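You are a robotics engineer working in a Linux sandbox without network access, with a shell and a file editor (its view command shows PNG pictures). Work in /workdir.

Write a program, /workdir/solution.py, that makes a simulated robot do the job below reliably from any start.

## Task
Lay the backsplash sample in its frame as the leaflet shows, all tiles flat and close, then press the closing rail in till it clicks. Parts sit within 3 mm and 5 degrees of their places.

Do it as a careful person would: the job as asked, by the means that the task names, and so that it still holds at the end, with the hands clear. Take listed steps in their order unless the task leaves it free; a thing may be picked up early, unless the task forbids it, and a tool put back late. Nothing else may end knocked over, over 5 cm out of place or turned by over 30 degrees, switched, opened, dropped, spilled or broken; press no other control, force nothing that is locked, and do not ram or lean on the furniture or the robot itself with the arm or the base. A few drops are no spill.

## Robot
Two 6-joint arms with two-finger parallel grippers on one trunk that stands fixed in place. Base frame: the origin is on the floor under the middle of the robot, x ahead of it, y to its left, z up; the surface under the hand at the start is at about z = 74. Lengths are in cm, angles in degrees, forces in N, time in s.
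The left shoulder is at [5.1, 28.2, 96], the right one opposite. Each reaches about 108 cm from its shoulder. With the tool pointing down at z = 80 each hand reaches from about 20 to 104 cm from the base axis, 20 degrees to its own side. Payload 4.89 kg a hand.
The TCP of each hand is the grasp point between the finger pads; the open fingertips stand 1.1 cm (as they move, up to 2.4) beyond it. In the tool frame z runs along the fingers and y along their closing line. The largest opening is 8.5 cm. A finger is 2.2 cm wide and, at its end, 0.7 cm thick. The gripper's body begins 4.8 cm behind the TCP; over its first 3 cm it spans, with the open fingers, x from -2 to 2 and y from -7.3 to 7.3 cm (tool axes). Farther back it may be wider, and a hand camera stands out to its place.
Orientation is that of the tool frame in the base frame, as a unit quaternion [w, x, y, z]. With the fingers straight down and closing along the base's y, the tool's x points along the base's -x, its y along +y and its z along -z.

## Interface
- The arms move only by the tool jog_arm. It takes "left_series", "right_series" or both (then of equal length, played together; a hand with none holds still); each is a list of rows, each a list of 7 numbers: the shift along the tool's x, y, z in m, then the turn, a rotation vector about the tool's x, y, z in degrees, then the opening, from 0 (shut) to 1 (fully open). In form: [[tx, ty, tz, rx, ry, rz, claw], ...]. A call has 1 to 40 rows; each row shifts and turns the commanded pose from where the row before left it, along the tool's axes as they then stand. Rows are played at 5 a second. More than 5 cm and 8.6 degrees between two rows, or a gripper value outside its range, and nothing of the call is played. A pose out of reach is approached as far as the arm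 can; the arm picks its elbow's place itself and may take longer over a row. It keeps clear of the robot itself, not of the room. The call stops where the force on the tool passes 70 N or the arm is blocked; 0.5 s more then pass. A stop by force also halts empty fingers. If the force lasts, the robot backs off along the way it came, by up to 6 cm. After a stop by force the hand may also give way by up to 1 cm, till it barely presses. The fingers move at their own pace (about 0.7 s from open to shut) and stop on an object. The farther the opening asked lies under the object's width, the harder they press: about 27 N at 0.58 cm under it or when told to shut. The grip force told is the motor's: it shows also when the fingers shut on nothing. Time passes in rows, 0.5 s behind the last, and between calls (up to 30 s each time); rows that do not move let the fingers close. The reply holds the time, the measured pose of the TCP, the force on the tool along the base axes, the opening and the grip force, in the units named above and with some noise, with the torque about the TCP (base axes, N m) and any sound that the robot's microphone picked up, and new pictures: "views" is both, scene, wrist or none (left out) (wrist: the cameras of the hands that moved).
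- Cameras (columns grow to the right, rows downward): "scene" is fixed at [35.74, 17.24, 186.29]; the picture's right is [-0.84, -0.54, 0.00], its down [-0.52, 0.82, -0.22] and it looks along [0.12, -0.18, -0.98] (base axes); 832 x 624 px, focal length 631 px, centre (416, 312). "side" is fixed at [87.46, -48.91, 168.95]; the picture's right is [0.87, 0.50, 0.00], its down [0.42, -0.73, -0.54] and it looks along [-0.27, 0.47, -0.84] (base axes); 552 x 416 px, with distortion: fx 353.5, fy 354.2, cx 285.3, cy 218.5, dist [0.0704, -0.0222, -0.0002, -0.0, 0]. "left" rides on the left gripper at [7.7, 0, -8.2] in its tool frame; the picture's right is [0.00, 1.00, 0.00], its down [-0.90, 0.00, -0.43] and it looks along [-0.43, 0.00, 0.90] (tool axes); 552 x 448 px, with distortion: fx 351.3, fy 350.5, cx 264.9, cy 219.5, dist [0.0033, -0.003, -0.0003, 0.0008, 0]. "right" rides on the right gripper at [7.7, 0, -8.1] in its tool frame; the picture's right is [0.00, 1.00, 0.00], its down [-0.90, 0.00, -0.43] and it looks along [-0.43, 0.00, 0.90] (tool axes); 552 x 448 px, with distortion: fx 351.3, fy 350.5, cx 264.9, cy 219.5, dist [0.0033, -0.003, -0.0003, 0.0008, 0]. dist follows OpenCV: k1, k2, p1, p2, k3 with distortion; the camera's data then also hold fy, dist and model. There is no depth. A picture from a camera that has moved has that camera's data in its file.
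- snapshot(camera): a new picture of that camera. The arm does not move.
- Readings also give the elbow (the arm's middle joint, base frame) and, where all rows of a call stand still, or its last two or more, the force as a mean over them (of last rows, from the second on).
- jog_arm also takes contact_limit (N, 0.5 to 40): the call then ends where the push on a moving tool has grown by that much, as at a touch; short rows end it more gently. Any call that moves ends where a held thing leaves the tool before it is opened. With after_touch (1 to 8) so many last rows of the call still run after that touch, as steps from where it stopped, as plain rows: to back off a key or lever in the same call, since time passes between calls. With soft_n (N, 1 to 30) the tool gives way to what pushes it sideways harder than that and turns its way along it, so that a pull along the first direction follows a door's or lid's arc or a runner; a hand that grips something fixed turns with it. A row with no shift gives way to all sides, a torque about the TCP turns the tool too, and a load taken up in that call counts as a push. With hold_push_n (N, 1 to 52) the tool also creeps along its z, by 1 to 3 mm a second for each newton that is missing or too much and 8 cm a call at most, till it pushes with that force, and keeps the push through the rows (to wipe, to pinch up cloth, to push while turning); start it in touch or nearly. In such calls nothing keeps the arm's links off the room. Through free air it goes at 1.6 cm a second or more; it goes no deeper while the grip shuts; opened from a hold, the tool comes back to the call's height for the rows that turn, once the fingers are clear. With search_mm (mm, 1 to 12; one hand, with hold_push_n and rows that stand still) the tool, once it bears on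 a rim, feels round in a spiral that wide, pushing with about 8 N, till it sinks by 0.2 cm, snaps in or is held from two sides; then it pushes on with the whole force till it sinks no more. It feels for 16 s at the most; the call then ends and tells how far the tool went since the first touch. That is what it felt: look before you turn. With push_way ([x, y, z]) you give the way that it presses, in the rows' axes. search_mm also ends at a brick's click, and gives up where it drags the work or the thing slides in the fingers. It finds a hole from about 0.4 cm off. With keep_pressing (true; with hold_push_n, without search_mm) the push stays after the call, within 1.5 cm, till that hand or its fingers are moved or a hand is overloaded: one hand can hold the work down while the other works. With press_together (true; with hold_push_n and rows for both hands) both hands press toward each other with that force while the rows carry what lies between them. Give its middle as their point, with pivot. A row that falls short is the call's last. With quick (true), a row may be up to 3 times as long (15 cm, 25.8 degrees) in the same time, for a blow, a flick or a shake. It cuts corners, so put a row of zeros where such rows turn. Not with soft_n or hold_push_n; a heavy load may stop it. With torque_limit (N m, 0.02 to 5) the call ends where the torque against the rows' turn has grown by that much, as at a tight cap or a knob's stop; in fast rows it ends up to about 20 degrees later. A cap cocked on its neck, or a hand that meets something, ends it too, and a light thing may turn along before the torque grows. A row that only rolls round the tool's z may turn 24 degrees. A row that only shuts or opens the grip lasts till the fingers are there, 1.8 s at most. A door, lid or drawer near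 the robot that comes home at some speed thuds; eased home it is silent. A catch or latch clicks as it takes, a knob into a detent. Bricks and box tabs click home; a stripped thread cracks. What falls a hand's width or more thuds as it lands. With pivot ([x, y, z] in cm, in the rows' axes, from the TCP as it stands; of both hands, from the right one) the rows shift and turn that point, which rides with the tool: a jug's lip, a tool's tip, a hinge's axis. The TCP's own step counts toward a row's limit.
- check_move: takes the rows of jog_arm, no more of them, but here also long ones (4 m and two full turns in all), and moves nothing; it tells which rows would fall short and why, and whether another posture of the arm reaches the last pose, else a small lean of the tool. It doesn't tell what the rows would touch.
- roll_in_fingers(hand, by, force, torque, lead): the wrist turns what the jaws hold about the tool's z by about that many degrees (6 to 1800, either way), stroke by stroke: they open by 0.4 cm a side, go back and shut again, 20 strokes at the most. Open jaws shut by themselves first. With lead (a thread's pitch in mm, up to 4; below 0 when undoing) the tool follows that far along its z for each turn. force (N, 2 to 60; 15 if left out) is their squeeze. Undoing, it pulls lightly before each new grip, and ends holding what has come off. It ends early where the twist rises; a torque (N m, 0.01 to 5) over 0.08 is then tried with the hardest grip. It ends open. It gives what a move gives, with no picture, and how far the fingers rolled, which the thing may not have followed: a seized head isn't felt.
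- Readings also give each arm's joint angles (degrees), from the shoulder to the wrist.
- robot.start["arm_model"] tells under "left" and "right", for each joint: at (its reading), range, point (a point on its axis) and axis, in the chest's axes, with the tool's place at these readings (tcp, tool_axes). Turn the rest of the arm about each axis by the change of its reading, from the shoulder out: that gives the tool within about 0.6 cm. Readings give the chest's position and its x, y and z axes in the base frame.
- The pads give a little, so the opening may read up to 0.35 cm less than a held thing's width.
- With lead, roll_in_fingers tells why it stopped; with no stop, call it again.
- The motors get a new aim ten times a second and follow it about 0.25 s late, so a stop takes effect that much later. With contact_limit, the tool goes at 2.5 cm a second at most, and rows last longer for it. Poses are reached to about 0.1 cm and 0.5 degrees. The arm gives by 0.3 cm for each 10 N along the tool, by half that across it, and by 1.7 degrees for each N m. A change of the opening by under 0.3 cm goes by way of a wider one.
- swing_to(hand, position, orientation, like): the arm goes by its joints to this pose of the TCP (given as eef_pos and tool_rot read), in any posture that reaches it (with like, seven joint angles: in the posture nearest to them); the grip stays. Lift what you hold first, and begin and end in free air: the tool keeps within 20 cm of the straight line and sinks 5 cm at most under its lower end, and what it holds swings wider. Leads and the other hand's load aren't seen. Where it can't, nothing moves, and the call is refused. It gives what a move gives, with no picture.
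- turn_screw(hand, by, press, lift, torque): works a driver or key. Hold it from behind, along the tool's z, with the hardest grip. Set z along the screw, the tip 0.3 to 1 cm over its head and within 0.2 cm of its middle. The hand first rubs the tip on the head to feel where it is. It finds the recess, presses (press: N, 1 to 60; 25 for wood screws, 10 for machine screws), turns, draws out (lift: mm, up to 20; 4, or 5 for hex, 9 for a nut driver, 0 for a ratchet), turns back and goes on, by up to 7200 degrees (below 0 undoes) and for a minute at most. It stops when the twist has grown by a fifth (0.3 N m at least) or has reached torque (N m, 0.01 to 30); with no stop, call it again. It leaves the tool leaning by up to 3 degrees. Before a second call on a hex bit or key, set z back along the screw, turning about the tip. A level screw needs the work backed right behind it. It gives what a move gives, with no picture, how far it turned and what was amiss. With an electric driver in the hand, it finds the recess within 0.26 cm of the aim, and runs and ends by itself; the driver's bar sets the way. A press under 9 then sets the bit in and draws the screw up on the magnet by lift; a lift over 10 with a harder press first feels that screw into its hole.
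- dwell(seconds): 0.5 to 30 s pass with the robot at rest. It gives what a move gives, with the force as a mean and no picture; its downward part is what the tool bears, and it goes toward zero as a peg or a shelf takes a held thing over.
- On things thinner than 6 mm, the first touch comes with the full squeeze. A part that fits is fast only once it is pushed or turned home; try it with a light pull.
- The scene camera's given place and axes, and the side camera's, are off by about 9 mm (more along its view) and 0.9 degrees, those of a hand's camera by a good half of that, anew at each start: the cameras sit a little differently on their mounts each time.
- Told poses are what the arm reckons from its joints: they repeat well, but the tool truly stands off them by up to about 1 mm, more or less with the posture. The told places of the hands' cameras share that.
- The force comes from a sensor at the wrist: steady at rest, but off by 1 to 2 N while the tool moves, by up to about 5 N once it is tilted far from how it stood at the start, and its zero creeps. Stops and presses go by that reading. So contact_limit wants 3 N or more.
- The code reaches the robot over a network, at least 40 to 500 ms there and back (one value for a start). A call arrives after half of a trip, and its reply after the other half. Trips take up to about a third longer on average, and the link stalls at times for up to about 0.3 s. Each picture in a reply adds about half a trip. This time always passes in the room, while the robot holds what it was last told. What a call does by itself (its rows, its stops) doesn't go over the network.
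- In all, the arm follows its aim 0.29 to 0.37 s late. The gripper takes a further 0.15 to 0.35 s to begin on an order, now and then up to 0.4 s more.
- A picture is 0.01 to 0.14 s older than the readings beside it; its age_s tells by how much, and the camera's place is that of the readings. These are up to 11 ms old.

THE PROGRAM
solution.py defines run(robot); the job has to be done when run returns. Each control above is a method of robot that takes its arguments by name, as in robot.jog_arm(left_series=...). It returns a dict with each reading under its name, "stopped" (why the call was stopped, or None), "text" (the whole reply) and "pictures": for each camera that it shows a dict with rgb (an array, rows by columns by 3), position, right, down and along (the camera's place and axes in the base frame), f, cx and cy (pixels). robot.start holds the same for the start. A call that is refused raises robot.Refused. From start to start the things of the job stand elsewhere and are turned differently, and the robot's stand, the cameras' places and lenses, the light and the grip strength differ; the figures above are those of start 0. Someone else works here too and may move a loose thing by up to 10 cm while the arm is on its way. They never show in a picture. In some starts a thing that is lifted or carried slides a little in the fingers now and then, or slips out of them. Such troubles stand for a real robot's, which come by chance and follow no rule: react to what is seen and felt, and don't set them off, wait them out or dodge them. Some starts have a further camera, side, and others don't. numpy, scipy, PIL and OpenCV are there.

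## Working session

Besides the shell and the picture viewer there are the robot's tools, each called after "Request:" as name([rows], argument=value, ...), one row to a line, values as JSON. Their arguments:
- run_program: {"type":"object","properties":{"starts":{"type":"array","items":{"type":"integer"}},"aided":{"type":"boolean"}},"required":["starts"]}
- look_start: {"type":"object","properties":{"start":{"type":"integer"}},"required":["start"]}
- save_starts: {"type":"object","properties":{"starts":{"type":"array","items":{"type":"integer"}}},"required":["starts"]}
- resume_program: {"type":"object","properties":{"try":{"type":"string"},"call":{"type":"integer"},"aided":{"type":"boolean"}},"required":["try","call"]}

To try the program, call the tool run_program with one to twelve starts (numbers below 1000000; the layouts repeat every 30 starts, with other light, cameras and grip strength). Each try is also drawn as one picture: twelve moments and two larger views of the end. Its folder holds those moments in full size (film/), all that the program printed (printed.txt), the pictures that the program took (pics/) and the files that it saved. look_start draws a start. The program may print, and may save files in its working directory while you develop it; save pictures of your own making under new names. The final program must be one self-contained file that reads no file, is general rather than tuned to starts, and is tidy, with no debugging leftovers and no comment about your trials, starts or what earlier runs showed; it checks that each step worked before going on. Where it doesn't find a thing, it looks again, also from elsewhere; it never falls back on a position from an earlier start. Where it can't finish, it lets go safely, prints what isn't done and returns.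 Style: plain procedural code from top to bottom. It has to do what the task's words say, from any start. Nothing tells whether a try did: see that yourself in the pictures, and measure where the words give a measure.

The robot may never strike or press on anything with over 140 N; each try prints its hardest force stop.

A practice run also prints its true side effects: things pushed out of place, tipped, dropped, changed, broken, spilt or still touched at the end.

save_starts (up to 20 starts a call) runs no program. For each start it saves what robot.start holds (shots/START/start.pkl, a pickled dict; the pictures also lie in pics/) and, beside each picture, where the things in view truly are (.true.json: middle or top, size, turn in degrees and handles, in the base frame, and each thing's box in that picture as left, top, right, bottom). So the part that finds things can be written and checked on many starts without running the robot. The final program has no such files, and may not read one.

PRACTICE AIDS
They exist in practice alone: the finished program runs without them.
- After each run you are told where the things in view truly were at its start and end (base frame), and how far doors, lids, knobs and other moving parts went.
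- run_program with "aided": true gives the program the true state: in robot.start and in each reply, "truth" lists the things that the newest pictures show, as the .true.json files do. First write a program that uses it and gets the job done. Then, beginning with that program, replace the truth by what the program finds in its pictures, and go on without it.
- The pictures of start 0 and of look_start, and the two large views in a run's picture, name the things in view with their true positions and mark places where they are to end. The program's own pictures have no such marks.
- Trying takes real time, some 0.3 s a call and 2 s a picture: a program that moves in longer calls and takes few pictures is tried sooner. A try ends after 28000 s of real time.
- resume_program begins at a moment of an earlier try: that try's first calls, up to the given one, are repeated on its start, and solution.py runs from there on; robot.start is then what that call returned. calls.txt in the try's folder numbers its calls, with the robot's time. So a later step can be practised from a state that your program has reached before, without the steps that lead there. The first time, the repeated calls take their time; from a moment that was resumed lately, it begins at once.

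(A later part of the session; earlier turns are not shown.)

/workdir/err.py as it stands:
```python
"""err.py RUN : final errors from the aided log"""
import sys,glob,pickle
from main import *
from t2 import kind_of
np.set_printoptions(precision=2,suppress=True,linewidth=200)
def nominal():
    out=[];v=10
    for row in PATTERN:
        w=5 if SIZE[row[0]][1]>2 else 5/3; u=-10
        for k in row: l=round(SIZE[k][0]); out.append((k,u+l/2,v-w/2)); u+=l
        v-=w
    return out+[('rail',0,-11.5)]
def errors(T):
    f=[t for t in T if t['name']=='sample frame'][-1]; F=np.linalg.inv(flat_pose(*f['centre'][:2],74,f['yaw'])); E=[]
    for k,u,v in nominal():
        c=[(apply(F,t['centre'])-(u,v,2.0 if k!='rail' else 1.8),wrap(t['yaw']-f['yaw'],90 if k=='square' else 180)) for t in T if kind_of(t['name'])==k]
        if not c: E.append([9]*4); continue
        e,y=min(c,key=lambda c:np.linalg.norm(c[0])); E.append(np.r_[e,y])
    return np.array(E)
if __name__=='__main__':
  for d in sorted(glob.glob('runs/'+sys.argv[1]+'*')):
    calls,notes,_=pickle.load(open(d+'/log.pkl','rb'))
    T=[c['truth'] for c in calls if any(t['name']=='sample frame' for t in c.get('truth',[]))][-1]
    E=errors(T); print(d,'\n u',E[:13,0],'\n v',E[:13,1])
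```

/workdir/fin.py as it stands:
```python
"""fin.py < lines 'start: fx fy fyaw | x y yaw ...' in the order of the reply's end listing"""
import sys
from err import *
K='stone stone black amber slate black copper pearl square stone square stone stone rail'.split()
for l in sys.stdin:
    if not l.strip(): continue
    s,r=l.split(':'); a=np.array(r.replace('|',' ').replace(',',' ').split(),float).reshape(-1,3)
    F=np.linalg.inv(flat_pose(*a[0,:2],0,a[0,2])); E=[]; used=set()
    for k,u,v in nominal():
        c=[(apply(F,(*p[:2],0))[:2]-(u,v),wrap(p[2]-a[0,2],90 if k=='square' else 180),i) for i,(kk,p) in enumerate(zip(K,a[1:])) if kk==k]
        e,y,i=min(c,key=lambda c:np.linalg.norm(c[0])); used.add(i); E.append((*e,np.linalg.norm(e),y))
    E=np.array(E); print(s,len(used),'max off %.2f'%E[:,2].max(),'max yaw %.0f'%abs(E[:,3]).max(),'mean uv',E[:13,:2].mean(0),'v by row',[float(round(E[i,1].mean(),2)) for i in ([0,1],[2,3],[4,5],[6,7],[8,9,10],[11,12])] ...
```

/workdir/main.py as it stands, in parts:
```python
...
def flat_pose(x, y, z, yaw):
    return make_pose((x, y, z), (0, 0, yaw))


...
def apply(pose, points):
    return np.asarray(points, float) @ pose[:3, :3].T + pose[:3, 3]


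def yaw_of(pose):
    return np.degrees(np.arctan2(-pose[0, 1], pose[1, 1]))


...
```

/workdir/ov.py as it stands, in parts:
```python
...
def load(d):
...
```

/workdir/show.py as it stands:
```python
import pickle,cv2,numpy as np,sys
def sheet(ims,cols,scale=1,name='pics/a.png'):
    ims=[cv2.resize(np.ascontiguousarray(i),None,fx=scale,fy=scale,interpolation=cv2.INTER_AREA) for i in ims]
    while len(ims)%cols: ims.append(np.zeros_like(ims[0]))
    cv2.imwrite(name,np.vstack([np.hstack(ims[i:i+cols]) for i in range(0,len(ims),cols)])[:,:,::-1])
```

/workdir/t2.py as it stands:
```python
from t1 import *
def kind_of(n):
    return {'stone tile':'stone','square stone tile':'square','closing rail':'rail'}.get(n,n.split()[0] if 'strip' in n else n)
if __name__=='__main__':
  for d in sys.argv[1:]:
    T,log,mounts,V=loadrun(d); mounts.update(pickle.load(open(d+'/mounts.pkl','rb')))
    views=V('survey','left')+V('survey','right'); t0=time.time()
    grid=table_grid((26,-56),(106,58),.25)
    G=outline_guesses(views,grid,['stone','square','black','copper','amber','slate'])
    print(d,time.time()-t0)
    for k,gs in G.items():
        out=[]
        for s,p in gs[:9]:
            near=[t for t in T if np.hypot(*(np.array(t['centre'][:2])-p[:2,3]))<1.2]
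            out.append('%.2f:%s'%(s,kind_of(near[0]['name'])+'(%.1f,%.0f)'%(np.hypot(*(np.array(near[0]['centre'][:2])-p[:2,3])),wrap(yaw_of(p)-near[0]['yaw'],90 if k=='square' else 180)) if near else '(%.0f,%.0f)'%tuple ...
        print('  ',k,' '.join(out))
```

View /workdir/runs/033_start478/film.png

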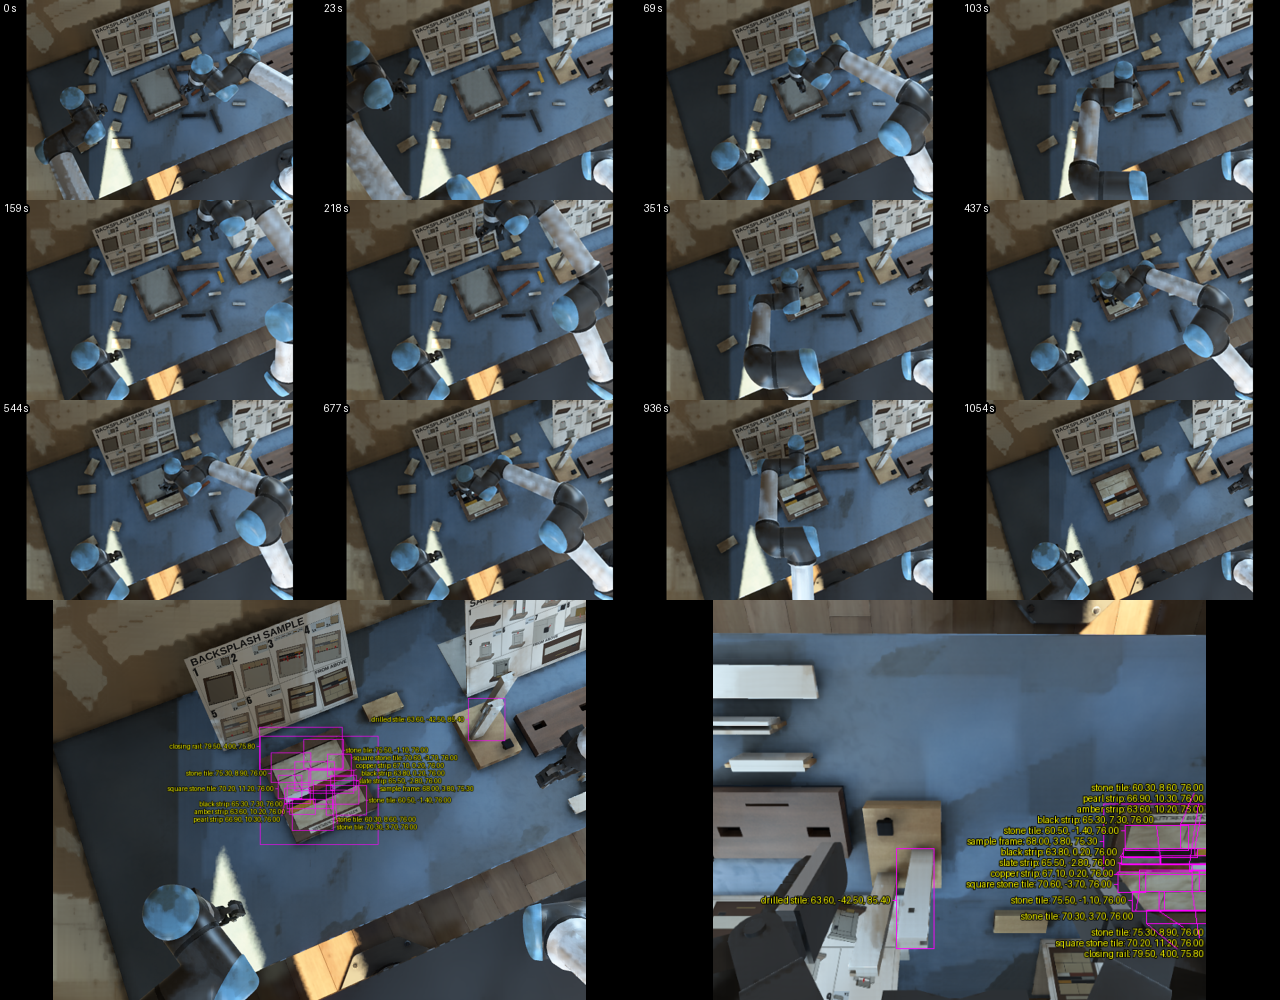

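Request:
run_program(starts=[487,488,489,490,491,492,493,494,495,496], aided=false)

```text
start 487: the program ran to its end; ended at 845 s after 368 calls; force stops 0; side effects: none; picture: runs/034_start487/film.png
truly, at the start (base frame, cm): sample frame middle [66.4, -5.3, 75.3], turned -92.0 degrees; stone tile middle [41.0, 3.2, 74.6], turned -158.0 degrees; stone tile middle [52.9, 40.9, 74.6], turned -138.0 degrees; black strip middle [47.0, -10.3, 74.6], turned 65.0 degrees; amber strip middle [50.9, -30.2, 74.6], turned 2.0 degrees; slate strip middle [63.9, -34.1, 74.6], turned 88.0 degrees; black strip middle [70.7, -26.7, 74.6], turned -98.0 degrees; copper strip middle [39.7, -43.4, 74.6], turned 128.0 degrees; pearl strip middle [64.7, -43.6, 74.6], turned 63.0 degrees; square stone tile middle [58.1, 25.9, 74.6], turned 150.0 degrees; stone tile middle [70.8, 13.8, 74.6], turned -96.0 degrees; square stone tile middle [60.2, -25.4, 74.6], turned -116.0 degrees; stone tile middle [75.9, 40.4, 74.6], turned 111.0 degrees; stone tile middle [56.9, 14.0, 74.6], turned 1.0 degrees; closing rail middle [76.5, -33.8, 75.9], turned -89.0 degrees; rail holder middle [76.5, -33.8, 74.8], turned -89.0 degrees
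truly, at the end (base frame, cm): sample frame middle [66.4, -5.3, 75.3], turned -92.0 degrees; stone tile middle [64.0, -5.2, 76.0], turned 88.0 degrees; stone tile middle [59.2, 0.0, 76.0], turned 88.0 degrees; black strip middle [68.9, -9.0, 76.0], turned 88.0 degrees; amber strip middle [70.4, -12.0, 76.0], turned 88.0 degrees; slate strip middle [69.2, 1.1, 76.0], turned -92.0 degrees; black strip middle [70.8, -1.9, 76.0], turned 88.0 degrees; copper strip middle [67.5, -1.8, 76.0], turned 88.0 degrees; pearl strip middle [67.1, -11.9, 76.0], turned -92.0 degrees; square stone tile middle [64.3, 2.3, 76.0], turned 88.0 degrees; stone tile middle [74.1, -0.5, 76.0], turned -92.0 degrees; square stone tile middle [63.8, -12.6, 76.0], turned -2.0 degrees; stone tile middle [58.9, -10.0, 76.0], turned -92.0 degrees; stone tile middle [73.8, -10.5, 76.0], turned 88.0 degrees; closing rail middle [54.9, -5.0, 75.8], turned -92.0 degrees; drilled stile middle [58.6, -52.5, 85.4], turned -90.0 degrees
Looking for the stone part.
All tiles are laid and the rail has clicked in.

start 488: the program ran to its end; ended at 1128 s after 494 calls; force stops 0; side effects: none; picture: runs/034_start488/film.png
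truly, at the start (base frame, cm): sample frame middle [67.1, 1.5, 75.3], turned -89.0 degrees; stone tile middle [46.4, 15.7, 74.6], turned -163.0 degrees; stone tile middle [45.9, 25.6, 74.6], turned -8.0 degrees; black strip middle [61.9, -16.8, 74.6], turned 31.0 degrees; amber strip middle [44.7, -24.6, 74.6], turned -73.0 degrees; slate strip middle [47.3, -9.1, 74.6], turned 25.0 degrees; black strip middle [42.4, -38.2, 74.6], turned 21.0 degrees; copper strip middle [41.5, 2.9, 74.6], turned -162.0 degrees; pearl strip middle [68.9, -33.4, 74.6], turned 2.0 degrees; square stone tile middle [80.7, 30.6, 74.6], turned 167.0 degrees; stone tile middle [60.8, 22.9, 74.6], turned -107.0 degrees; square stone tile middle [71.2, -42.5, 74.6], turned 5.0 degrees; stone tile middle [63.3, 37.6, 74.6], turned -70.0 degrees; stone tile middle [73.5, 21.9, 74.6], turned 10.0 degrees; closing rail middle [77.6, -27.8, 75.9], turned -90.0 degrees; drilled stile middle [58.6, -47.5, 85.4], turned -90.0 degrees
truly, at the end (base frame, cm): sample frame middle [67.1, 1.5, 75.3], turned -89.0 degrees; stone tile middle [64.8, 1.6, 76.0], turned 91.0 degrees; stone tile middle [59.7, 6.5, 76.0], turned -89.0 degrees; black strip middle [71.3, 5.1, 76.0], turned -89.0 degrees; amber strip middle [71.4, -5.0, 76.0], turned 91.0 degrees; slate strip middle [69.7, 8.1, 76.0], turned -89.0 degrees; black strip middle [69.8, -2.0, 76.0], turned 91.0 degrees; copper strip middle [68.1, 5.1, 76.0], turned 91.0 degrees; pearl strip middle [68.1, -5.0, 76.0], turned 90.0 degrees; square stone tile middle [64.6, 9.0, 76.0], turned 91.0 degrees; stone tile middle [74.7, -3.4, 76.0], turned -89.0 degrees; square stone tile middle [64.8, -5.9, 76.0], turned -90.0 degrees; stone tile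 middle [59.8, -3.5, 76.0], turned 91.0 degrees; stone tile middle [74.6, 6.6, 76.0], turned -89.0 degrees; closing rail middle [55.6, 1.4, 75.8], turned 91.0 degrees; drilled stile middle [58.6, -47.5, 85.4], turned -90.0 degrees
Looking for the black part.
Looking for the black part.
All tiles are laid and the rail has clicked in.

start 489: the program ran to its end; ended at 903 s after 411 calls; force stops 0; side effects: none; picture: runs/034_start489/film.png
truly, at the start (base frame, cm): sample frame middle [66.9, -4.6, 75.3], turned -86.0 degrees; stone tile middle [38.9, 10.7, 74.6], turned 165.0 degrees; stone tile middle [47.2, 30.4, 74.6], turned 47.0 degrees; black strip middle [54.5, -26.6, 74.6], turned -77.0 degrees; amber strip middle [62.5, -27.4, 74.6], turned 125.0 degrees; slate strip middle [47.4, -22.5, 74.6], turned 83.0 degrees; black strip middle [69.7, -30.9, 74.6], turned -94.0 degrees; copper strip middle [39.9, -31.1, 74.6], turned -122.0 degrees; pearl strip middle [54.8, -40.3, 74.6], turned 83.0 degrees; square stone tile middle [83.0, 23.6, 74.6], turned 82.0 degrees; stone tile middle [82.7, 32.9, 74.6], turned -34.0 degrees; square stone tile middle [70.0, -43.2, 74.6], turned -65.0 degrees; stone tile middle [57.2, 17.1, 74.6], turned 103.0 degrees; stone tile middle [71.1, 16.9, 74.6], turned -54.0 degrees; closing rail middle [77.9, -31.6, 75.9], turned -85.0 degrees; drilled stile middle [58.6, -52.5, 85.4], turned -90.0 degrees
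truly, at the end (base frame, cm): sample frame middle [66.9, -4.6, 75.3], turned -86.0 degrees; stone tile middle [64.6, -4.7, 76.0], turned 94.0 degrees; stone tile middle [59.2, -0.1, 76.0], turned -86.0 degrees; black strip middle [69.8, -8.0, 76.0], turned 94.0 degrees; amber strip middle [71.6, -10.9, 76.0], turned -86.0 degrees; slate strip middle [69.1, 2.1, 76.0], turned -86.0 degrees; black strip middle [70.9, -0.8, 76.0], turned 94.0 degrees; copper strip middle [67.7, -1.0, 76.0], turned 94.0 degrees; pearl strip middle [68.3, -11.1, 76.0], turned -87.0 degrees; square stone tile middle [64.0, 2.8, 76.0], turned 4.0 degrees; stone tile middle [59.9, -10.1, 76.0], turned 94.0 degrees; square stone tile middle [65.0, -12.2, 76.0], turned 4.0 degrees; stone tile middle [74.8, -9.1, 76.0], turned -86.0 degrees; stone tile middle [74.1, 0.9, 76.0], turned -86.0 degrees; closing rail middle [55.5, -5.4, 75.8], turned -86.0 degrees; drilled stile middle [58.6, -52.5, 85.4], turned -90.0 degrees
Looking for the black part.
Looking for the stone part.
Looking for the stone part.
Looking for the stone part.
All tiles are laid and the rail has clicked in.

start 490: the program ran to its end; ended at 812 s after 366 calls; force stops 0; side effects: none; picture: runs/034_start490/film.png
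truly, at the start (base frame, cm): sample frame middle [65.6, 4.2, 75.3], turned -91.0 degrees; stone tile middle [45.3, 26.1, 74.6], turned 95.0 degrees; stone tile middle [41.6, 10.0, 74.6], turned 29.0 degrees; black strip middle [54.8, -19.3, 74.6], turned 163.0 degrees; amber strip middle [58.1, -34.4, 74.6], turned -157.0 degrees; slate strip middle [69.1, -16.1, 74.6], turned -31.0 degrees; black strip middle [44.2, -5.4, 74.6], turned 47.0 degrees; copper strip middle [39.4, -21.9, 74.6], turned -91.0 degrees; pearl strip middle [49.1, -28.7, 74.6], turned -1.0 degrees; square stone tile middle [67.4, 22.5, 74.6], turned 82.0 degrees; stone tile middle [54.4, 37.5, 74.6], turned 111.0 degrees; square stone tile middle [67.1, -31.7, 74.6], turned 144.0 degrees; stone tile middle [76.1, 42.3, 74.6], turned -103.0 degrees; stone tile middle [76.2, 23.9, 74.6], turned -76.0 degrees; closing rail middle [77.4, -24.1, 75.9], turned -92.0 degrees; drilled stile middle [58.6, -42.5, 85.4], turned -90.0 degrees
truly, at the end (base frame, cm): sample frame middle [65.6, 4.2, 75.3], turned -91.0 degrees; stone tile middle [63.2, 4.3, 76.0], turned 89.0 degrees; stone tile middle [73.0, -0.9, 76.0], turned 89.0 degrees; black strip middle [68.1, 0.6, 76.0], turned -91.0 degrees; amber strip middle [69.7, -2.4, 76.0], turned -91.0 degrees; slate strip middle [68.3, 10.7, 76.0], turned -91.0 degrees; black strip middle [69.9, 7.6, 76.0], turned -91.0 degrees; copper strip middle [66.6, 7.7, 76.0], turned 89.0 degrees; pearl strip middle [66.4, -2.4, 76.0], turned 89.0 degrees; square stone tile middle [63.4, 11.8, 76.0], turned -1.0 degrees; stone tile middle [58.3, 9.4, 76.0], turned 89.0 degrees; square stone tile middle [63.0, -3.2, 76.0], turned -92.0 degrees; stone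 tile middle [58.0, -0.7, 76.0], turned -91.0 degrees; stone tile middle [73.2, 9.1, 76.0], turned -91.0 degrees; closing rail middle [54.1, 4.5, 75.8], turned 89.0 degrees; drilled stile middle [58.6, -42.5, 85.4], turned -90.0 degrees
All tiles are laid and the rail has clicked in.

start 491: the program ran to its end; ended at 777 s after 370 calls; force stops 0; side effects: none; picture: runs/034_start491/film.png
truly, at the start (base frame, cm): sample frame middle [60.0, 7.0, 75.3], turned -89.0 degrees; stone tile middle [38.0, 12.6, 74.6], turned 47.0 degrees; stone tile middle [56.9, 41.1, 74.6], turned -116.0 degrees; black strip middle [45.2, -15.3, 74.6], turned -28.0 degrees; amber strip middle [47.5, -33.0, 74.6], turned 92.0 degrees; slate strip middle [43.0, -22.8, 74.6], turned 9.0 degrees; black strip middle [60.8, -20.1, 74.6], turned -104.0 degrees; copper strip middle [55.1, -17.3, 74.6], turned -89.0 degrees; pearl strip middle [34.8, -36.5, 74.6], turned -140.0 degrees; square stone tile middle [66.8, 39.5, 74.6], turned 176.0 degrees; stone tile middle [48.2, 27.6, 74.6], turned 5.0 degrees; square stone tile middle [82.7, -31.9, 74.6], turned -167.0 degrees; stone tile middle [65.4, 27.8, 74.6], turned 110.0 degrees; stone tile middle [83.2, 35.1, 74.6], turned 139.0 degrees; closing rail middle [70.4, -24.3, 75.9], turned -106.0 degrees; drilled stile middle [53.6, -42.5, 85.4], turned -90.0 degrees
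truly, at the end (base frame, cm): sample frame middle [60.0, 7.0, 75.3], turned -89.0 degrees; stone tile middle [67.7, 2.3, 76.0], turned 91.0 degrees; stone tile middle [52.5, 11.9, 76.0], turned 91.0 degrees; black strip middle [62.7, 3.5, 76.0], turned 91.0 degrees; amber strip middle [64.4, 0.6, 76.0], turned -89.0 degrees; slate strip middle [62.5, 13.6, 76.0], turned -89.0 degrees; black strip middle [64.2, 10.6, 76.0], turned -89.0 degrees; copper strip middle [60.9, 10.6, 76.0], turned 91.0 degrees; pearl strip middle [61.1, 0.5, 76.0], turned -88.0 degrees; square stone tile middle [57.5, 14.5, 76.0], turned 91.0 degrees; stone tile middle [57.6, 7.1, 76.0], turned -89.0 degrees; square stone tile middle [57.8, -0.4, 76.0], turned 2.0 degrees; stone tile middle [67.4, 12.2, 76.0], turned 91.0 degrees; stone tile middle [52.7, 1.9, 76.0], turned -88.0 degrees; closing rail middle [48.5, 6.7, 75.8], turned 91.0 degrees; drilled stile middle [53.6, -42.5, 85.4], turned -90.0 degrees
Looking for the stone part.
All tiles are laid and the rail has clicked in.

start 492: the program ran to its end; ended at 938 s after 457 calls; force stops 0; side effects: none; picture: runs/034_start492/film.png
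truly, at the start (base frame, cm): sample frame middle [67.2, -4.4, 75.3], turned -87.0 degrees; stone tile middle [85.3, 37.0, 74.6], turned -166.0 degrees; stone tile middle [36.6, 20.5, 74.6], turned 128.0 degrees; black strip middle [58.8, -26.2, 74.6], turned -53.0 degrees; amber strip middle [56.1, -38.9, 74.6], turned -154.0 degrees; slate strip middle [44.7, -37.0, 74.6], turned -49.0 degrees; black strip middle [67.9, -31.4, 74.6], turned -105.0 degrees; copper strip middle [43.0, -18.2, 74.6], turned 83.0 degrees; pearl strip middle [48.6, -23.3, 74.6], turned 66.0 degrees; square stone tile middle [55.2, 26.9, 74.6], turned 53.0 degrees; stone tile middle [40.1, -4.2, 74.6], turned 130.0 degrees; square stone tile middle [83.4, -32.6, 74.6], turned -6.0 degrees; stone tile middle [59.9, 15.5, 74.6], turned 108.0 degrees; stone tile middle [70.2, 25.4, 74.6], turned -83.0 degrees; closing rail middle [76.6, -35.3, 75.9], turned -90.0 degrees; drilled stile middle [58.6, -52.5, 85.4], turned -90.0 degrees
truly, at the end (base frame, cm): sample frame middle [67.2, -4.4, 75.3], turned -87.0 degrees; stone tile middle [60.1, -9.6, 76.0], turned -87.0 degrees; stone tile middle [59.7, 0.4, 76.0], turned 93.0 degrees; black strip middle [71.3, -0.6, 76.0], turned -87.0 degrees; amber strip middle [71.8, -10.7, 76.0], turned -87.0 degrees; slate strip middle [69.5, 2.3, 76.0], turned -87.0 degrees; black strip middle [70.0, -7.8, 76.0], turned -87.0 degrees; copper strip middle [68.0, -0.8, 76.0], turned -87.0 degrees; pearl strip middle [68.5, -10.8, 76.0], turned 93.0 degrees; square stone tile middle [64.5, 3.1, 76.0], turned 3.0 degrees; stone tile middle [64.9, -4.4, 76.0], turned 93.0 degrees; square stone tile middle [65.3, -11.9, 76.0], turned 93.0 degrees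; stone tile middle [74.6, 1.0, 76.0], turned 93.0 degrees; stone tile middle [75.0, -9.0, 76.0], turned 93.0 degrees; closing rail middle [55.7, -4.9, 75.8], turned 93.0 degrees; drilled stile middle [58.6, -52.5, 85.4], turned -90.0 degrees
Looking for the square part.
Looking for the square part.
All tiles are laid and the rail has clicked in.

start 493: the program ran to its end; ended at 753 s after 355 calls; force stops 0; side effects: none; picture: runs/034_start493/film.png
truly, at the start (base frame, cm): sample frame middle [69.7, -3.9, 75.3], turned -87.0 degrees; stone tile middle [51.5, 22.8, 74.6], turned -148.0 degrees; stone tile middle [49.1, 35.7, 74.6], turned -120.0 degrees; black strip middle [56.1, -30.8, 74.6], turned -140.0 degrees; amber strip middle [67.2, -40.3, 74.6], turned -94.0 degrees; slate strip middle [44.1, -30.5, 74.6], turned 86.0 degrees; black strip middle [75.7, -26.8, 74.6], turned -103.0 degrees; copper strip middle [67.3, -27.4, 74.6], turned -60.0 degrees; pearl strip middle [37.3, -36.6, 74.6], turned 54.0 degrees; square stone tile middle [94.6, 19.5, 74.6], turned 125.0 degrees; stone tile middle [67.7, 19.0, 74.6], turned -59.0 degrees; square stone tile middle [72.5, -42.6, 74.6], turned 88.0 degrees; stone tile middle [46.8, 0.3, 74.6], turned -116.0 degrees; stone tile middle [78.4, 17.1, 74.6], turned -92.0 degrees; closing rail middle [82.8, -37.9, 75.9], turned -87.0 degrees; drilled stile middle [63.6, -52.5, 85.4], turned -90.0 degrees
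truly, at the end (base frame, cm): sample frame middle [69.7, -3.9, 75.3], turned -87.0 degrees; stone tile middle [62.1, 0.8, 76.0], turned 92.0 degrees; stone tile middle [62.5, -9.2, 76.0], turned -88.0 degrees; black strip middle [72.4, -7.3, 76.0], turned -87.0 degrees; amber strip middle [74.2, -10.3, 76.0], turned 93.0 degrees; slate strip middle [72.0, 2.7, 76.0], turned -87.0 degrees; black strip middle [73.8, -0.2, 76.0], turned 93.0 degrees; copper strip middle [70.5, -0.3, 76.0], turned -87.0 degrees; pearl strip middle [70.9, -10.4, 76.0], turned 93.0 degrees; square stone tile middle [67.0, 3.5, 76.0], turned 93.0 degrees; stone tile middle [77.4, -8.5, 76.0], turned 93.0 degrees; square stone tile middle [67.6, -11.5, 76.0], turned -178.0 degrees; stone tile middle [67.3, -3.9, 76.0], turned 93.0 degrees; stone tile middle [77.0, 1.5, 76.0], turned -87.0 degrees; closing rail middle [58.2, -4.4, 75.8], turned -87.0 degrees; drilled stile middle [63.6, -52.5, 85.4], turned -90.0 degrees
All tiles are laid and the rail has clicked in.

start 494: the program ran to its end; ended at 985 s after 399 calls; force stops 0; side effects: none; picture: runs/034_start494/film.png
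truly, at the start (base frame, cm): sample frame middle [66.8, -2.1, 75.3], turned -88.0 degrees; stone tile middle [46.3, -4.9, 74.6], turned -5.0 degrees; stone tile middle [39.5, 9.2, 74.6], turned 35.0 degrees; black strip middle [42.4, -17.8, 74.6], turned -107.0 degrees; amber strip middle [65.6, -39.0, 74.6], turned 179.0 degrees; slate strip middle [56.7, -22.1, 74.6], turned -138.0 degrees; black strip middle [67.6, -29.6, 74.6], turned 136.0 degrees; copper strip middle [35.3, -35.1, 74.6], turned -140.0 degrees; pearl strip middle [54.7, -30.2, 74.6], turned 29.0 degrees; square stone tile middle [80.5, 21.2, 74.6], turned 87.0 degrees; stone tile middle [67.5, 22.1, 74.6], turned -88.0 degrees; square stone tile middle [57.2, -39.7, 74.6], turned 80.0 degrees; stone tile middle [78.4, 35.4, 74.6], turned -23.0 degrees; stone tile middle [47.5, 23.8, 74.6], turned -58.0 degrees; closing rail middle [77.4, -32.5, 75.9], turned -90.0 degrees; rail holder middle [77.4, -32.5, 74.8], turned -90.0 degrees
truly, at the end (base frame, cm): sample frame middle [66.8, -2.1, 75.3], turned -88.0 degrees; stone tile middle [74.5, -6.9, 76.0], turned 92.0 degrees; stone tile middle [64.4, -2.1, 76.0], turned -88.0 degrees; black strip middle [69.5, -5.6, 76.0], turned -88.0 degrees; amber strip middle [71.3, -8.5, 76.0], turned -88.0 degrees; slate strip middle [69.2, 4.5, 76.0], turned 92.0 degrees; black strip middle [71.0, 1.6, 76.0], turned 92.0 degrees; copper strip middle [67.7, 1.5, 76.0], turned 92.0 degrees; pearl strip middle [68.0, -8.6, 76.0], turned 92.0 degrees; square stone tile middle [64.2, 5.4, 76.0], turned 2.0 degrees; stone tile middle [74.2, 3.1, 76.0], turned -88.0 degrees; square stone tile middle [64.7, -9.6, 76.0], turned -178.0 degrees; stone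 tile middle [59.6, -7.4, 76.0], turned 92.0 degrees; stone tile middle [59.2, 2.7, 76.0], turned -88.0 degrees; closing rail middle [55.3, -2.4, 75.8], turned -88.0 degrees; drilled stile middle [58.6, -52.5, 85.4], turned -90.0 degrees
Looking for the stone part.
Looking for the black part.
Looking for the slate part.
All tiles are laid and the rail has clicked in.

start 495: the program ran to its end; ended at 806 s after 377 calls; force stops 0; side effects: none; picture: runs/034_start495/film.png
truly, at the start (base frame, cm): sample frame middle [60.0, 6.2, 75.3], turned -89.0 degrees; stone tile middle [36.3, 14.8, 74.6], turned 12.0 degrees; stone tile middle [49.6, 29.5, 74.6], turned -27.0 degrees; black strip middle [38.1, 1.7, 74.6], turned -16.0 degrees; amber strip middle [53.5, -32.1, 74.6], turned -143.0 degrees; slate strip middle [31.3, -26.5, 74.6], turned 121.0 degrees; black strip middle [64.7, -14.8, 74.6], turned -67.0 degrees; copper strip middle [56.4, -20.9, 74.6], turned -76.0 degrees; pearl strip middle [81.1, -24.6, 74.6], turned -110.0 degrees; square stone tile middle [49.3, 41.2, 74.6], turned 143.0 degrees; stone tile middle [37.0, 44.1, 74.6], turned -6.0 degrees; square stone tile middle [41.3, -26.0, 74.6], turned -58.0 degrees; stone tile middle [62.6, 34.0, 74.6], turned 87.0 degrees; stone tile middle [75.9, 33.1, 74.6], turned -74.0 degrees; closing rail middle [72.6, -22.8, 75.9], turned -90.0 degrees; drilled stile middle [53.6, -42.5, 85.4], turned -90.0 degrees
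truly, at the end (base frame, cm): sample frame middle [60.0, 6.2, 75.3], turned -89.0 degrees; stone tile middle [57.6, 6.3, 76.0], turned -89.0 degrees; stone tile middle [52.5, 11.2, 76.0], turned -89.0 degrees; black strip middle [62.6, 2.7, 76.0], turned 91.0 degrees; amber strip middle [64.3, -0.3, 76.0], turned -89.0 degrees; slate strip middle [62.5, 12.7, 76.0], turned 91.0 degrees; black strip middle [64.2, 9.8, 76.0], turned -89.0 degrees; copper strip middle [60.9, 9.7, 76.0], turned -89.0 degrees; pearl strip middle [61.0, -0.3, 76.0], turned -90.0 degrees; square stone tile middle [57.5, 13.7, 76.0], turned 0.0 degrees; stone tile middle [52.6, 1.2, 76.0], turned 91.0 degrees; square stone tile middle [57.6, -1.2, 76.0], turned 1.0 degrees; stone tile middle [67.5, 11.3, 76.0], turned -89.0 degrees; stone tile middle [67.6, 1.3, 76.0], turned 91.0 degrees; closing rail middle [48.5, 6.1, 75.8], turned 91.0 degrees; drilled stile middle [53.6, -42.5, 85.4], turned -90.0 degrees
All tiles are laid and the rail has clicked in.

start 496: the program ran to its end; ended at 742 s after 367 calls; force stops 0; side effects: none; picture: runs/034_start496/film.png
truly, at the start (base frame, cm): sample frame middle [66.5, -5.2, 75.3], turned -88.0 degrees; stone tile middle [68.7, 31.5, 74.6], turned 59.0 degrees; stone tile middle [52.4, 41.4, 74.6], turned 101.0 degrees; black strip middle [67.4, -21.8, 74.6], turned -177.0 degrees; amber strip middle [88.0, -39.1, 74.6], turned 143.0 degrees; slate strip middle [51.1, -25.1, 74.6], turned -3.0 degrees; black strip middle [39.8, -11.4, 74.6], turned -175.0 degrees; copper strip middle [34.0, -25.8, 74.6], turned 35.0 degrees; pearl strip middle [68.6, -31.1, 74.6], turned 33.0 degrees; square stone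 tile middle [88.7, 31.3, 74.6], turned -10.0 degrees; stone tile middle [62.4, 15.5, 74.6], turned -86.0 degrees; square stone tile middle [62.8, -41.9, 74.6], turned 144.0 degrees; stone tile middle [52.8, 28.6, 74.6], turned 166.0 degrees; stone tile middle [74.2, 15.4, 74.6], turned -72.0 degrees; closing rail middle [77.6, -32.8, 75.9], turned -90.0 degrees; drilled stile middle [58.6, -52.5, 85.4], turned -90.0 degrees
truly, at the end (base frame, cm): sample frame middle [66.5, -5.2, 75.3], turned -88.0 degrees; stone tile middle [59.0, -0.4, 76.0], turned -88.0 degrees; stone tile middle [59.2, -10.4, 76.0], turned 92.0 degrees; black strip middle [70.7, -1.6, 76.0], turned 92.0 degrees; amber strip middle [70.9, -11.6, 76.0], turned -88.0 degrees; slate strip middle [69.0, 1.4, 76.0], turned -88.0 degrees; black strip middle [69.2, -8.7, 76.0], turned -88.0 degrees; copper strip middle [67.4, -1.7, 76.0], turned -88.0 degrees; pearl strip middle [67.7, -11.7, 76.0], turned 91.0 degrees; square stone tile middle [63.9, 2.2, 76.0], turned -88.0 degrees; stone tile middle [73.9, 0.0, 76.0], turned -88.0 degrees; square stone tile middle [64.3, -12.7, 76.0], turned -89.0 degrees; stone tile middle [64.2, -5.2, 76.0], turned 92.0 degrees; stone tile middle [74.2, -10.0, 76.0], turned 92.0 degrees; closing rail middle [55.0, -5.5, 75.8], turned -89.0 degrees; drilled stile middle [58.6, -52.5, 85.4], turned -90.0 degrees
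Looking for the stone part.
All tiles are laid and the rail has clicked in.
```

```bash
cd /workdir && md5sum solution.py && python3 fin.py <<'E'
487: 66.4 -5.3 -92|64.0 -5.2 88,59.2 0.0 88,68.9 -9.0 88,70.4 -12.0 88,69.2 1.1 -92,70.8 -1.9 88,67.5 -1.8 88,67.1 -11.9 -92,64.3 2.3 88,74.1 -0.5 -92,63.8 -12.6 -2,58.9 -10.0 -92,73.8 -10.5 88,54.9 -5.0 -92
488: 67.1 1.5 -89|64.8 1.6 91,59.7 6.5 -89,71.3 5.1 -89,71.4 -5.0 91,69.7 8.1 -89,69.8 -2.0 91,68.1 5.1 91,68.1 -5.0 90,64.6 9.0 91,74.7 -3.4 -89,64.8 -5.9 -90,59.8 -3.5 91,74.6 6.6 -89,55.6 1.4 91
489: 66.9 -4.6 -86|64.6 -4.7 94,59.2 -0.1 -86,69.8 -8.0 94,71.6 -10.9 -86,69.1 2.1 -86,70.9 -0.8 94,67.7 -1.0 94,68.3 -11.1 -87,64.0 2.8 4,59.9 -10.1 94,65.0 -12.2 4,74.8 -9.1 -86,74.1 0.9 -86,55.5 -5.4 -86
490: 65.6 4.2 -91|63.2 4.3 89,73.0 -0.9 89,68.1 0.6 -91,69.7 -2.4 -91,68.3 10.7 -91,69.9 7.6 -91,66.6 7.7 89,66.4 -2.4 89,63.4 11.8 -1,58.3 9.4 89,63.0 -3.2 -92,58.0 -0.7 -91,73.2 9.1 -91,54.1 4.5 89
491: 60.0 7.0 -89|67.7 2.3 91,52.5 11.9 91,62.7 3.5 91,64.4 0.6 -89,62.5 13.6 -89,64.2 10.6 -89,60.9 10.6 91,61.1 0.5 -88,57.5 14.5 91,57.6 7.1 -89,57.8 -0.4 2,67.4 12.2 91,52.7 1.9 -88,48.5 6.7 91
492: 67.2 -4.4 -87|60.1 -9.6 -87,59.7 0.4 93,71.3 -0.6 -87,71.8 -10.7 -87,69.5 2.3 -87,70.0 -7.8 -87,68.0 -0.8 -87,68.5 -10.8 93,64.5 3.1 3,64.9 -4.4 93,65.3 -11.9 93,74.6 1.0 93,75.0 -9.0 93,55.7 -4.9 93
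493: 69.7 -3.9 -87|62.1 0.8 92,62.5 -9.2 -88,72.4 -7.3 -87,74.2 -10.3 93,72.0 2.7 -87,73.8 -0.2 93,70.5 -0.3 -87,70.9 -10.4 93,67.0 3.5 93,77.4 -8.5 93,67.6 -11.5 -178,67.3 -3.9 93,77.0 1.5 -87,58.2 -4.4 -87
494: 66.8 -2.1 -88|74.5 -6.9 92,64.4 -2.1 -88,69.5 -5.6 -88,71.3 -8.5 -88,69.2 4.5 92,71.0 1.6 92,67.7 1.5 92,68.0 -8.6 92,64.2 5.4 2,74.2 3.1 -88,64.7 -9.6 -178,59.6 -7.4 92,59.2 2.7 -88,55.3 -2.4 -88
495: 60.0 6.2 -89|57.6 6.3 -89,52.5 11.2 -89,62.6 2.7 91,64.3 -0.3 -89,62.5 12.7 91,64.2 9.8 -89,60.9 9.7 -89,61.0 -0.3 -90,57.5 13.7 0,52.6 1.2 91,57.6 -1.2 1,67.5 11.3 -89,67.6 1.3 91,48.5 6.1 91
496: 66.5 -5.2 -88|59.0 -0.4 -88,59.2 -10.4 92,70.7 -1.6 92,70.9 -11.6 -88,69.0 1.4 -88,69.2 -8.7 -88,67.4 -1.7 -88,67.7 -11.7 91,63.9 2.2 -88,73.9 0.0 -88,64.3 -12.7 -89,64.2 -5.2 92,74.2 -10.0 92,55.0 -5.5 -89
E
ls runs/034_start488 runs/034_start488/film; head -5 runs/034_start488/calls.txt | cut -c1-250; for d in runs/034_*; do echo $d $(grep -c "left the tool" $d/calls.txt) $(grep -ci "thud" $d/calls.txt) $(grep -ci "snap\b" $d/calls.txt); done
```

```text
1310f6ca5562b3650dcb6e8cb0a40728  solution.py
487 14 max off 0.19 max yaw 0 mean uv [-0.02  0.11] v by row [0.05, 0.09, 0.1, 0.12, 0.13, 0.14]
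488 14 max off 0.25 max yaw 1 mean uv [-0.04  0.12] v by row [0.05, 0.06, 0.18, 0.14, 0.13, 0.15]
489 14 max off 0.22 max yaw 1 mean uv [0.   0.12] v by row [0.07, 0.09, 0.16, 0.16, 0.13, 0.13]
490 14 max off 0.18 max yaw 1 mean uv [-0.01  0.07] v by row [0.0, 0.06, 0.07, 0.09, 0.1, 0.05]
491 14 max off 0.22 max yaw 1 mean uv [-0.06  0.11] v by row [0.05, 0.11, 0.13, 0.14, 0.13, 0.1]
492 14 max off 0.32 max yaw 0 mean uv [-0.07  0.15] v by row [0.11, 0.11, 0.13, 0.14, 0.2, 0.2]
493 14 max off 0.19 max yaw 1 mean uv [-0.01  0.07] v by row [0.01, 0.06, 0.08, 0.09, 0.1, 0.09]
494 14 max off 0.20 max yaw 0 mean uv [-0.01  0.12] v by row [0.05, 0.13, 0.1, 0.17, 0.13, 0.1]
495 14 max off 0.17 max yaw 1 mean uv [-0.03  0.07] v by row [0.05, 0.06, 0.08, 0.09, 0.07, 0.05]
496 14 max off 0.23 max yaw 1 mean uv [0.01 0.12] v by row [0.05, 0.08, 0.15, 0.16, 0.13, 0.1]
runs/034_start488:
calls.txt
film
film.png
pics
printed.txt
solution.py

runs/034_start488/film:
00_0s.png
01_24s.png
02_55s.png
03_129s.png
04_182s.png
05_264s.png
06_330s.png
07_408s.png
08_522s.png
09_758s.png
10_937s.png
11_1128s.png
1 1.5 s jog_arm
2 2.7 s jog_arm
3 4.6 s jog_arm
4 6.4 s jog_arm
5 7.3 s jog_arm
runs/034_start487 0 0 0
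runs/034_start488 0 0 0
runs/034_start489 0 0 0
runs/034_start490 0 0 0
runs/034_start491 0 0 0
runs/034_start492 0 0 0
runs/034_start493 0 0 0
runs/034_start494 0 0 0
runs/034_start495 0 0 0
runs/034_start496 0 0 0
```

```bash
cd /workdir && cat err.py; python3 - <<'E'
from err import *
K='stone stone black amber slate black copper pearl square stone square stone stone rail'.split()
r='67.2 -4.4 -87|60.1 -9.6 -87,59.7 0.4 93,71.3 -0.6 -87,71.8 -10.7 -87,69.5 2.3 -87,70.0 -7.8 -87,68.0 -0.8 -87,68.5 -10.8 93,64.5 3.1 3,64.9 -4.4 93,65.3 -11.9 93,74.6 1.0 93,75.0 -9.0 93,55.7 -4.9 93'
a=np.array(r.replace('|',' ').replace(',',' ').split(),float).reshape(-1,3)
for yaw in (-87,-87.2,-87.4):
    F=np.linalg.inv(flat_pose(*a[0,:2],0,yaw)); print('frame yaw',yaw)
    for k,u,v in nominal():
        c=[apply(F,(*p[:2],0))[:2]-(u,v) for kk,p in zip(K,a[1:]) if kk==k]
        e=min(c,key=np.linalg.norm); print('   ',k,round(u,2),round(v,2),e.round(2),round(np.linalg.norm(e),2))
E
```

```text
"""err.py RUN : final errors from the aided log"""
import sys,glob,pickle
from main import *
from t2 import kind_of
np.set_printoptions(precision=2,suppress=True,linewidth=200)
def nominal():
    out=[];v=10
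    for row in PATTERN:
        w=5 if SIZE[row[0]][1]>2 else 5/3; u=-10
        for k in row: l=round(SIZE[k][0]); out.append((k,u+l/2,v-w/2)); u+=l
        v-=w
    return out+[('rail',0,-11.5)]
def errors(T):
    f=[t for t in T if t['name']=='sample frame'][-1]; F=np.linalg.inv(flat_pose(*f['centre'][:2],74,f['yaw'])); E=[]
    for k,u,v in nominal():
        c=[(apply(F,t['centre'])-(u,v,2.0 if k!='rail' else 1.8),wrap(t['yaw']-f['yaw'],90 if k=='square' else 180)) for t in T if kind_of(t['name'])==k]
        if not c: E.append([9]*4); continue
        e,y=min(c,key=lambda c:np.linalg.norm(c[0])); E.append(np.r_[e,y])
    return np.array(E)
if __name__=='__main__':
  for d in sorted(glob.glob('runs/'+sys.argv[1]+'*')):
    calls,notes,_=pickle.load(open(d+'/log.pkl','rb'))
    T=[c['truth'] for c in calls if any(t['name']=='sample frame' for t in c.get('truth',[]))][-1]
    E=errors(T); print(d,'\n u',E[:13,0],'\n v',E[:13,1])
frame yaw -87
    stone -5.0 7.5 [-0.01  0.17] 0.17
    stone 5.0 7.5 [0.   0.05] 0.05
    black -3.5 4.17 [-0.08  0.13] 0.15
    amber 6.5 4.17 [0.03 0.1 ] 0.1
    slate -6.5 2.5 [-0.07  0.15] 0.16
    black 3.5 2.5 [0.04 0.12] 0.13
    copper -3.5 0.83 [-0.05  0.15] 0.16
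    pearl 6.5 0.83 [-0.04  0.13] 0.14
    square -7.5 -2.5 [-0.13  0.2 ] 0.24
    stone 0.0 -2.5 [-0.12  0.2 ] 0.24
    square 7.5 -2.5 [-0.11  0.21] 0.24
    stone -5.0 -7.5 [-0.19  0.26] 0.32
    stone 5.0 -7.5 [-0.18  0.14] 0.23
    rail 0 -11.5 [-0.1  -0.01] 0.1
frame yaw -87.2
    stone -5.0 7.5 [-0.03  0.15] 0.16
    stone 5.0 7.5 [-0.02  0.07] 0.07
    black -3.5 4.17 [-0.1   0.11] 0.15
    amber 6.5 4.17 [0.02 0.12] 0.12
    slate -6.5 2.5 [-0.08  0.12] 0.15
    black 3.5 2.5 [0.03 0.13] 0.13
    copper -3.5 0.83 [-0.06  0.14] 0.15
    pearl 6.5 0.83 [-0.04  0.15] 0.16
    square -7.5 -2.5 [-0.12  0.17] 0.21
    stone 0.0 -2.5 [-0.11  0.2 ] 0.23
    square 7.5 -2.5 [-0.1   0.24] 0.26
    stone -5.0 -7.5 [-0.16  0.24] 0.29
    stone 5.0 -7.5 [-0.15  0.15] 0.22
    rail 0 -11.5 [-0.06 -0.01] 0.06
frame yaw -87.4
    stone -5.0 7.5 [-0.06  0.14] 0.15
    stone 5.0 7.5 [-0.05  0.08] 0.1
    black -3.5 4.17 [-0.11  0.1 ] 0.15
    amber 6.5 4.17 [0.   0.14] 0.14
    slate -6.5 2.5 [-0.09  0.1 ] 0.13
    black 3.5 2.5 [0.02 0.14] 0.14
    copper -3.5 0.83 [-0.06  0.13] 0.14
    pearl 6.5 0.83 [-0.05  0.18] 0.18
    square -7.5 -2.5 [-0.11  0.14] 0.18
    stone 0.0 -2.5 [-0.1  0.2] 0.23
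    square 7.5 -2.5 [-0.09  0.26] 0.28
    stone -5.0 -7.5 [-0.14  0.23] 0.26
    stone 5.0 -7.5 [-0.13  0.17] 0.21
    rail 0 -11.5 [-0.02 -0.01] 0.02
```

View /workdir/runs/034_start492/film.png

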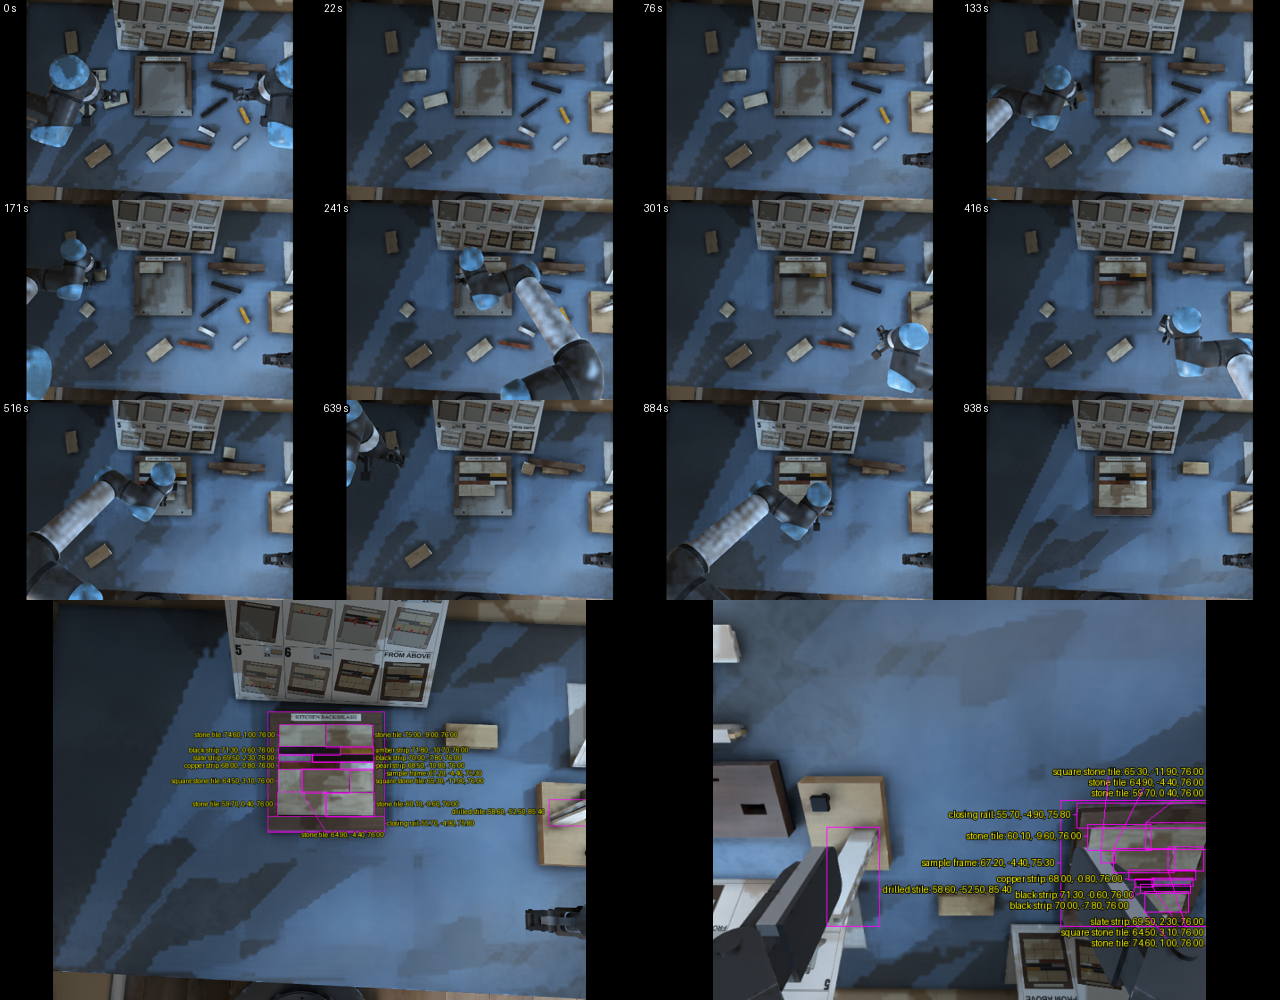

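```bash
cd /workdir && ls runs/034_start492/pics | tail -16; python3 - <<'E'
from ov import *
calls,notes,T,view=load('030_start432')
for n in notes:
    if 'calibrated' in n['text']: print(n['frame'][:2,3],yaw_of(n['frame']))
E
cat $(ls runs/034_start492/pics/*.json | tail -1)
```

```text
445_left.json
445_left.png
459_left.json
459_left.png
461_left.json
461_left.png
467_left.json
467_left.png
482_left.json
482_left.png
485_right.json
485_right.png
487_right.json
487_right.png
493_right.json
493_right.png
[67.2  -4.37] -87.40522372003467
[67.2 -4.4] -87.43300269851429
{"position": [55.28, 2.72, 90.88], "right": [0.9985, 0.0538, 0.0007], "down": [0.0485, -0.9039, 0.4252], "along": [0.0235, -0.4245, -0.9052], "f": 351.3, "cx": 264.9, "cy": 219.5, "fy": 350.5, "dist": [0.0033, -0.003, -0.0003, 0.0008, 0], "model": "radial", "age_s": 0.028}
```

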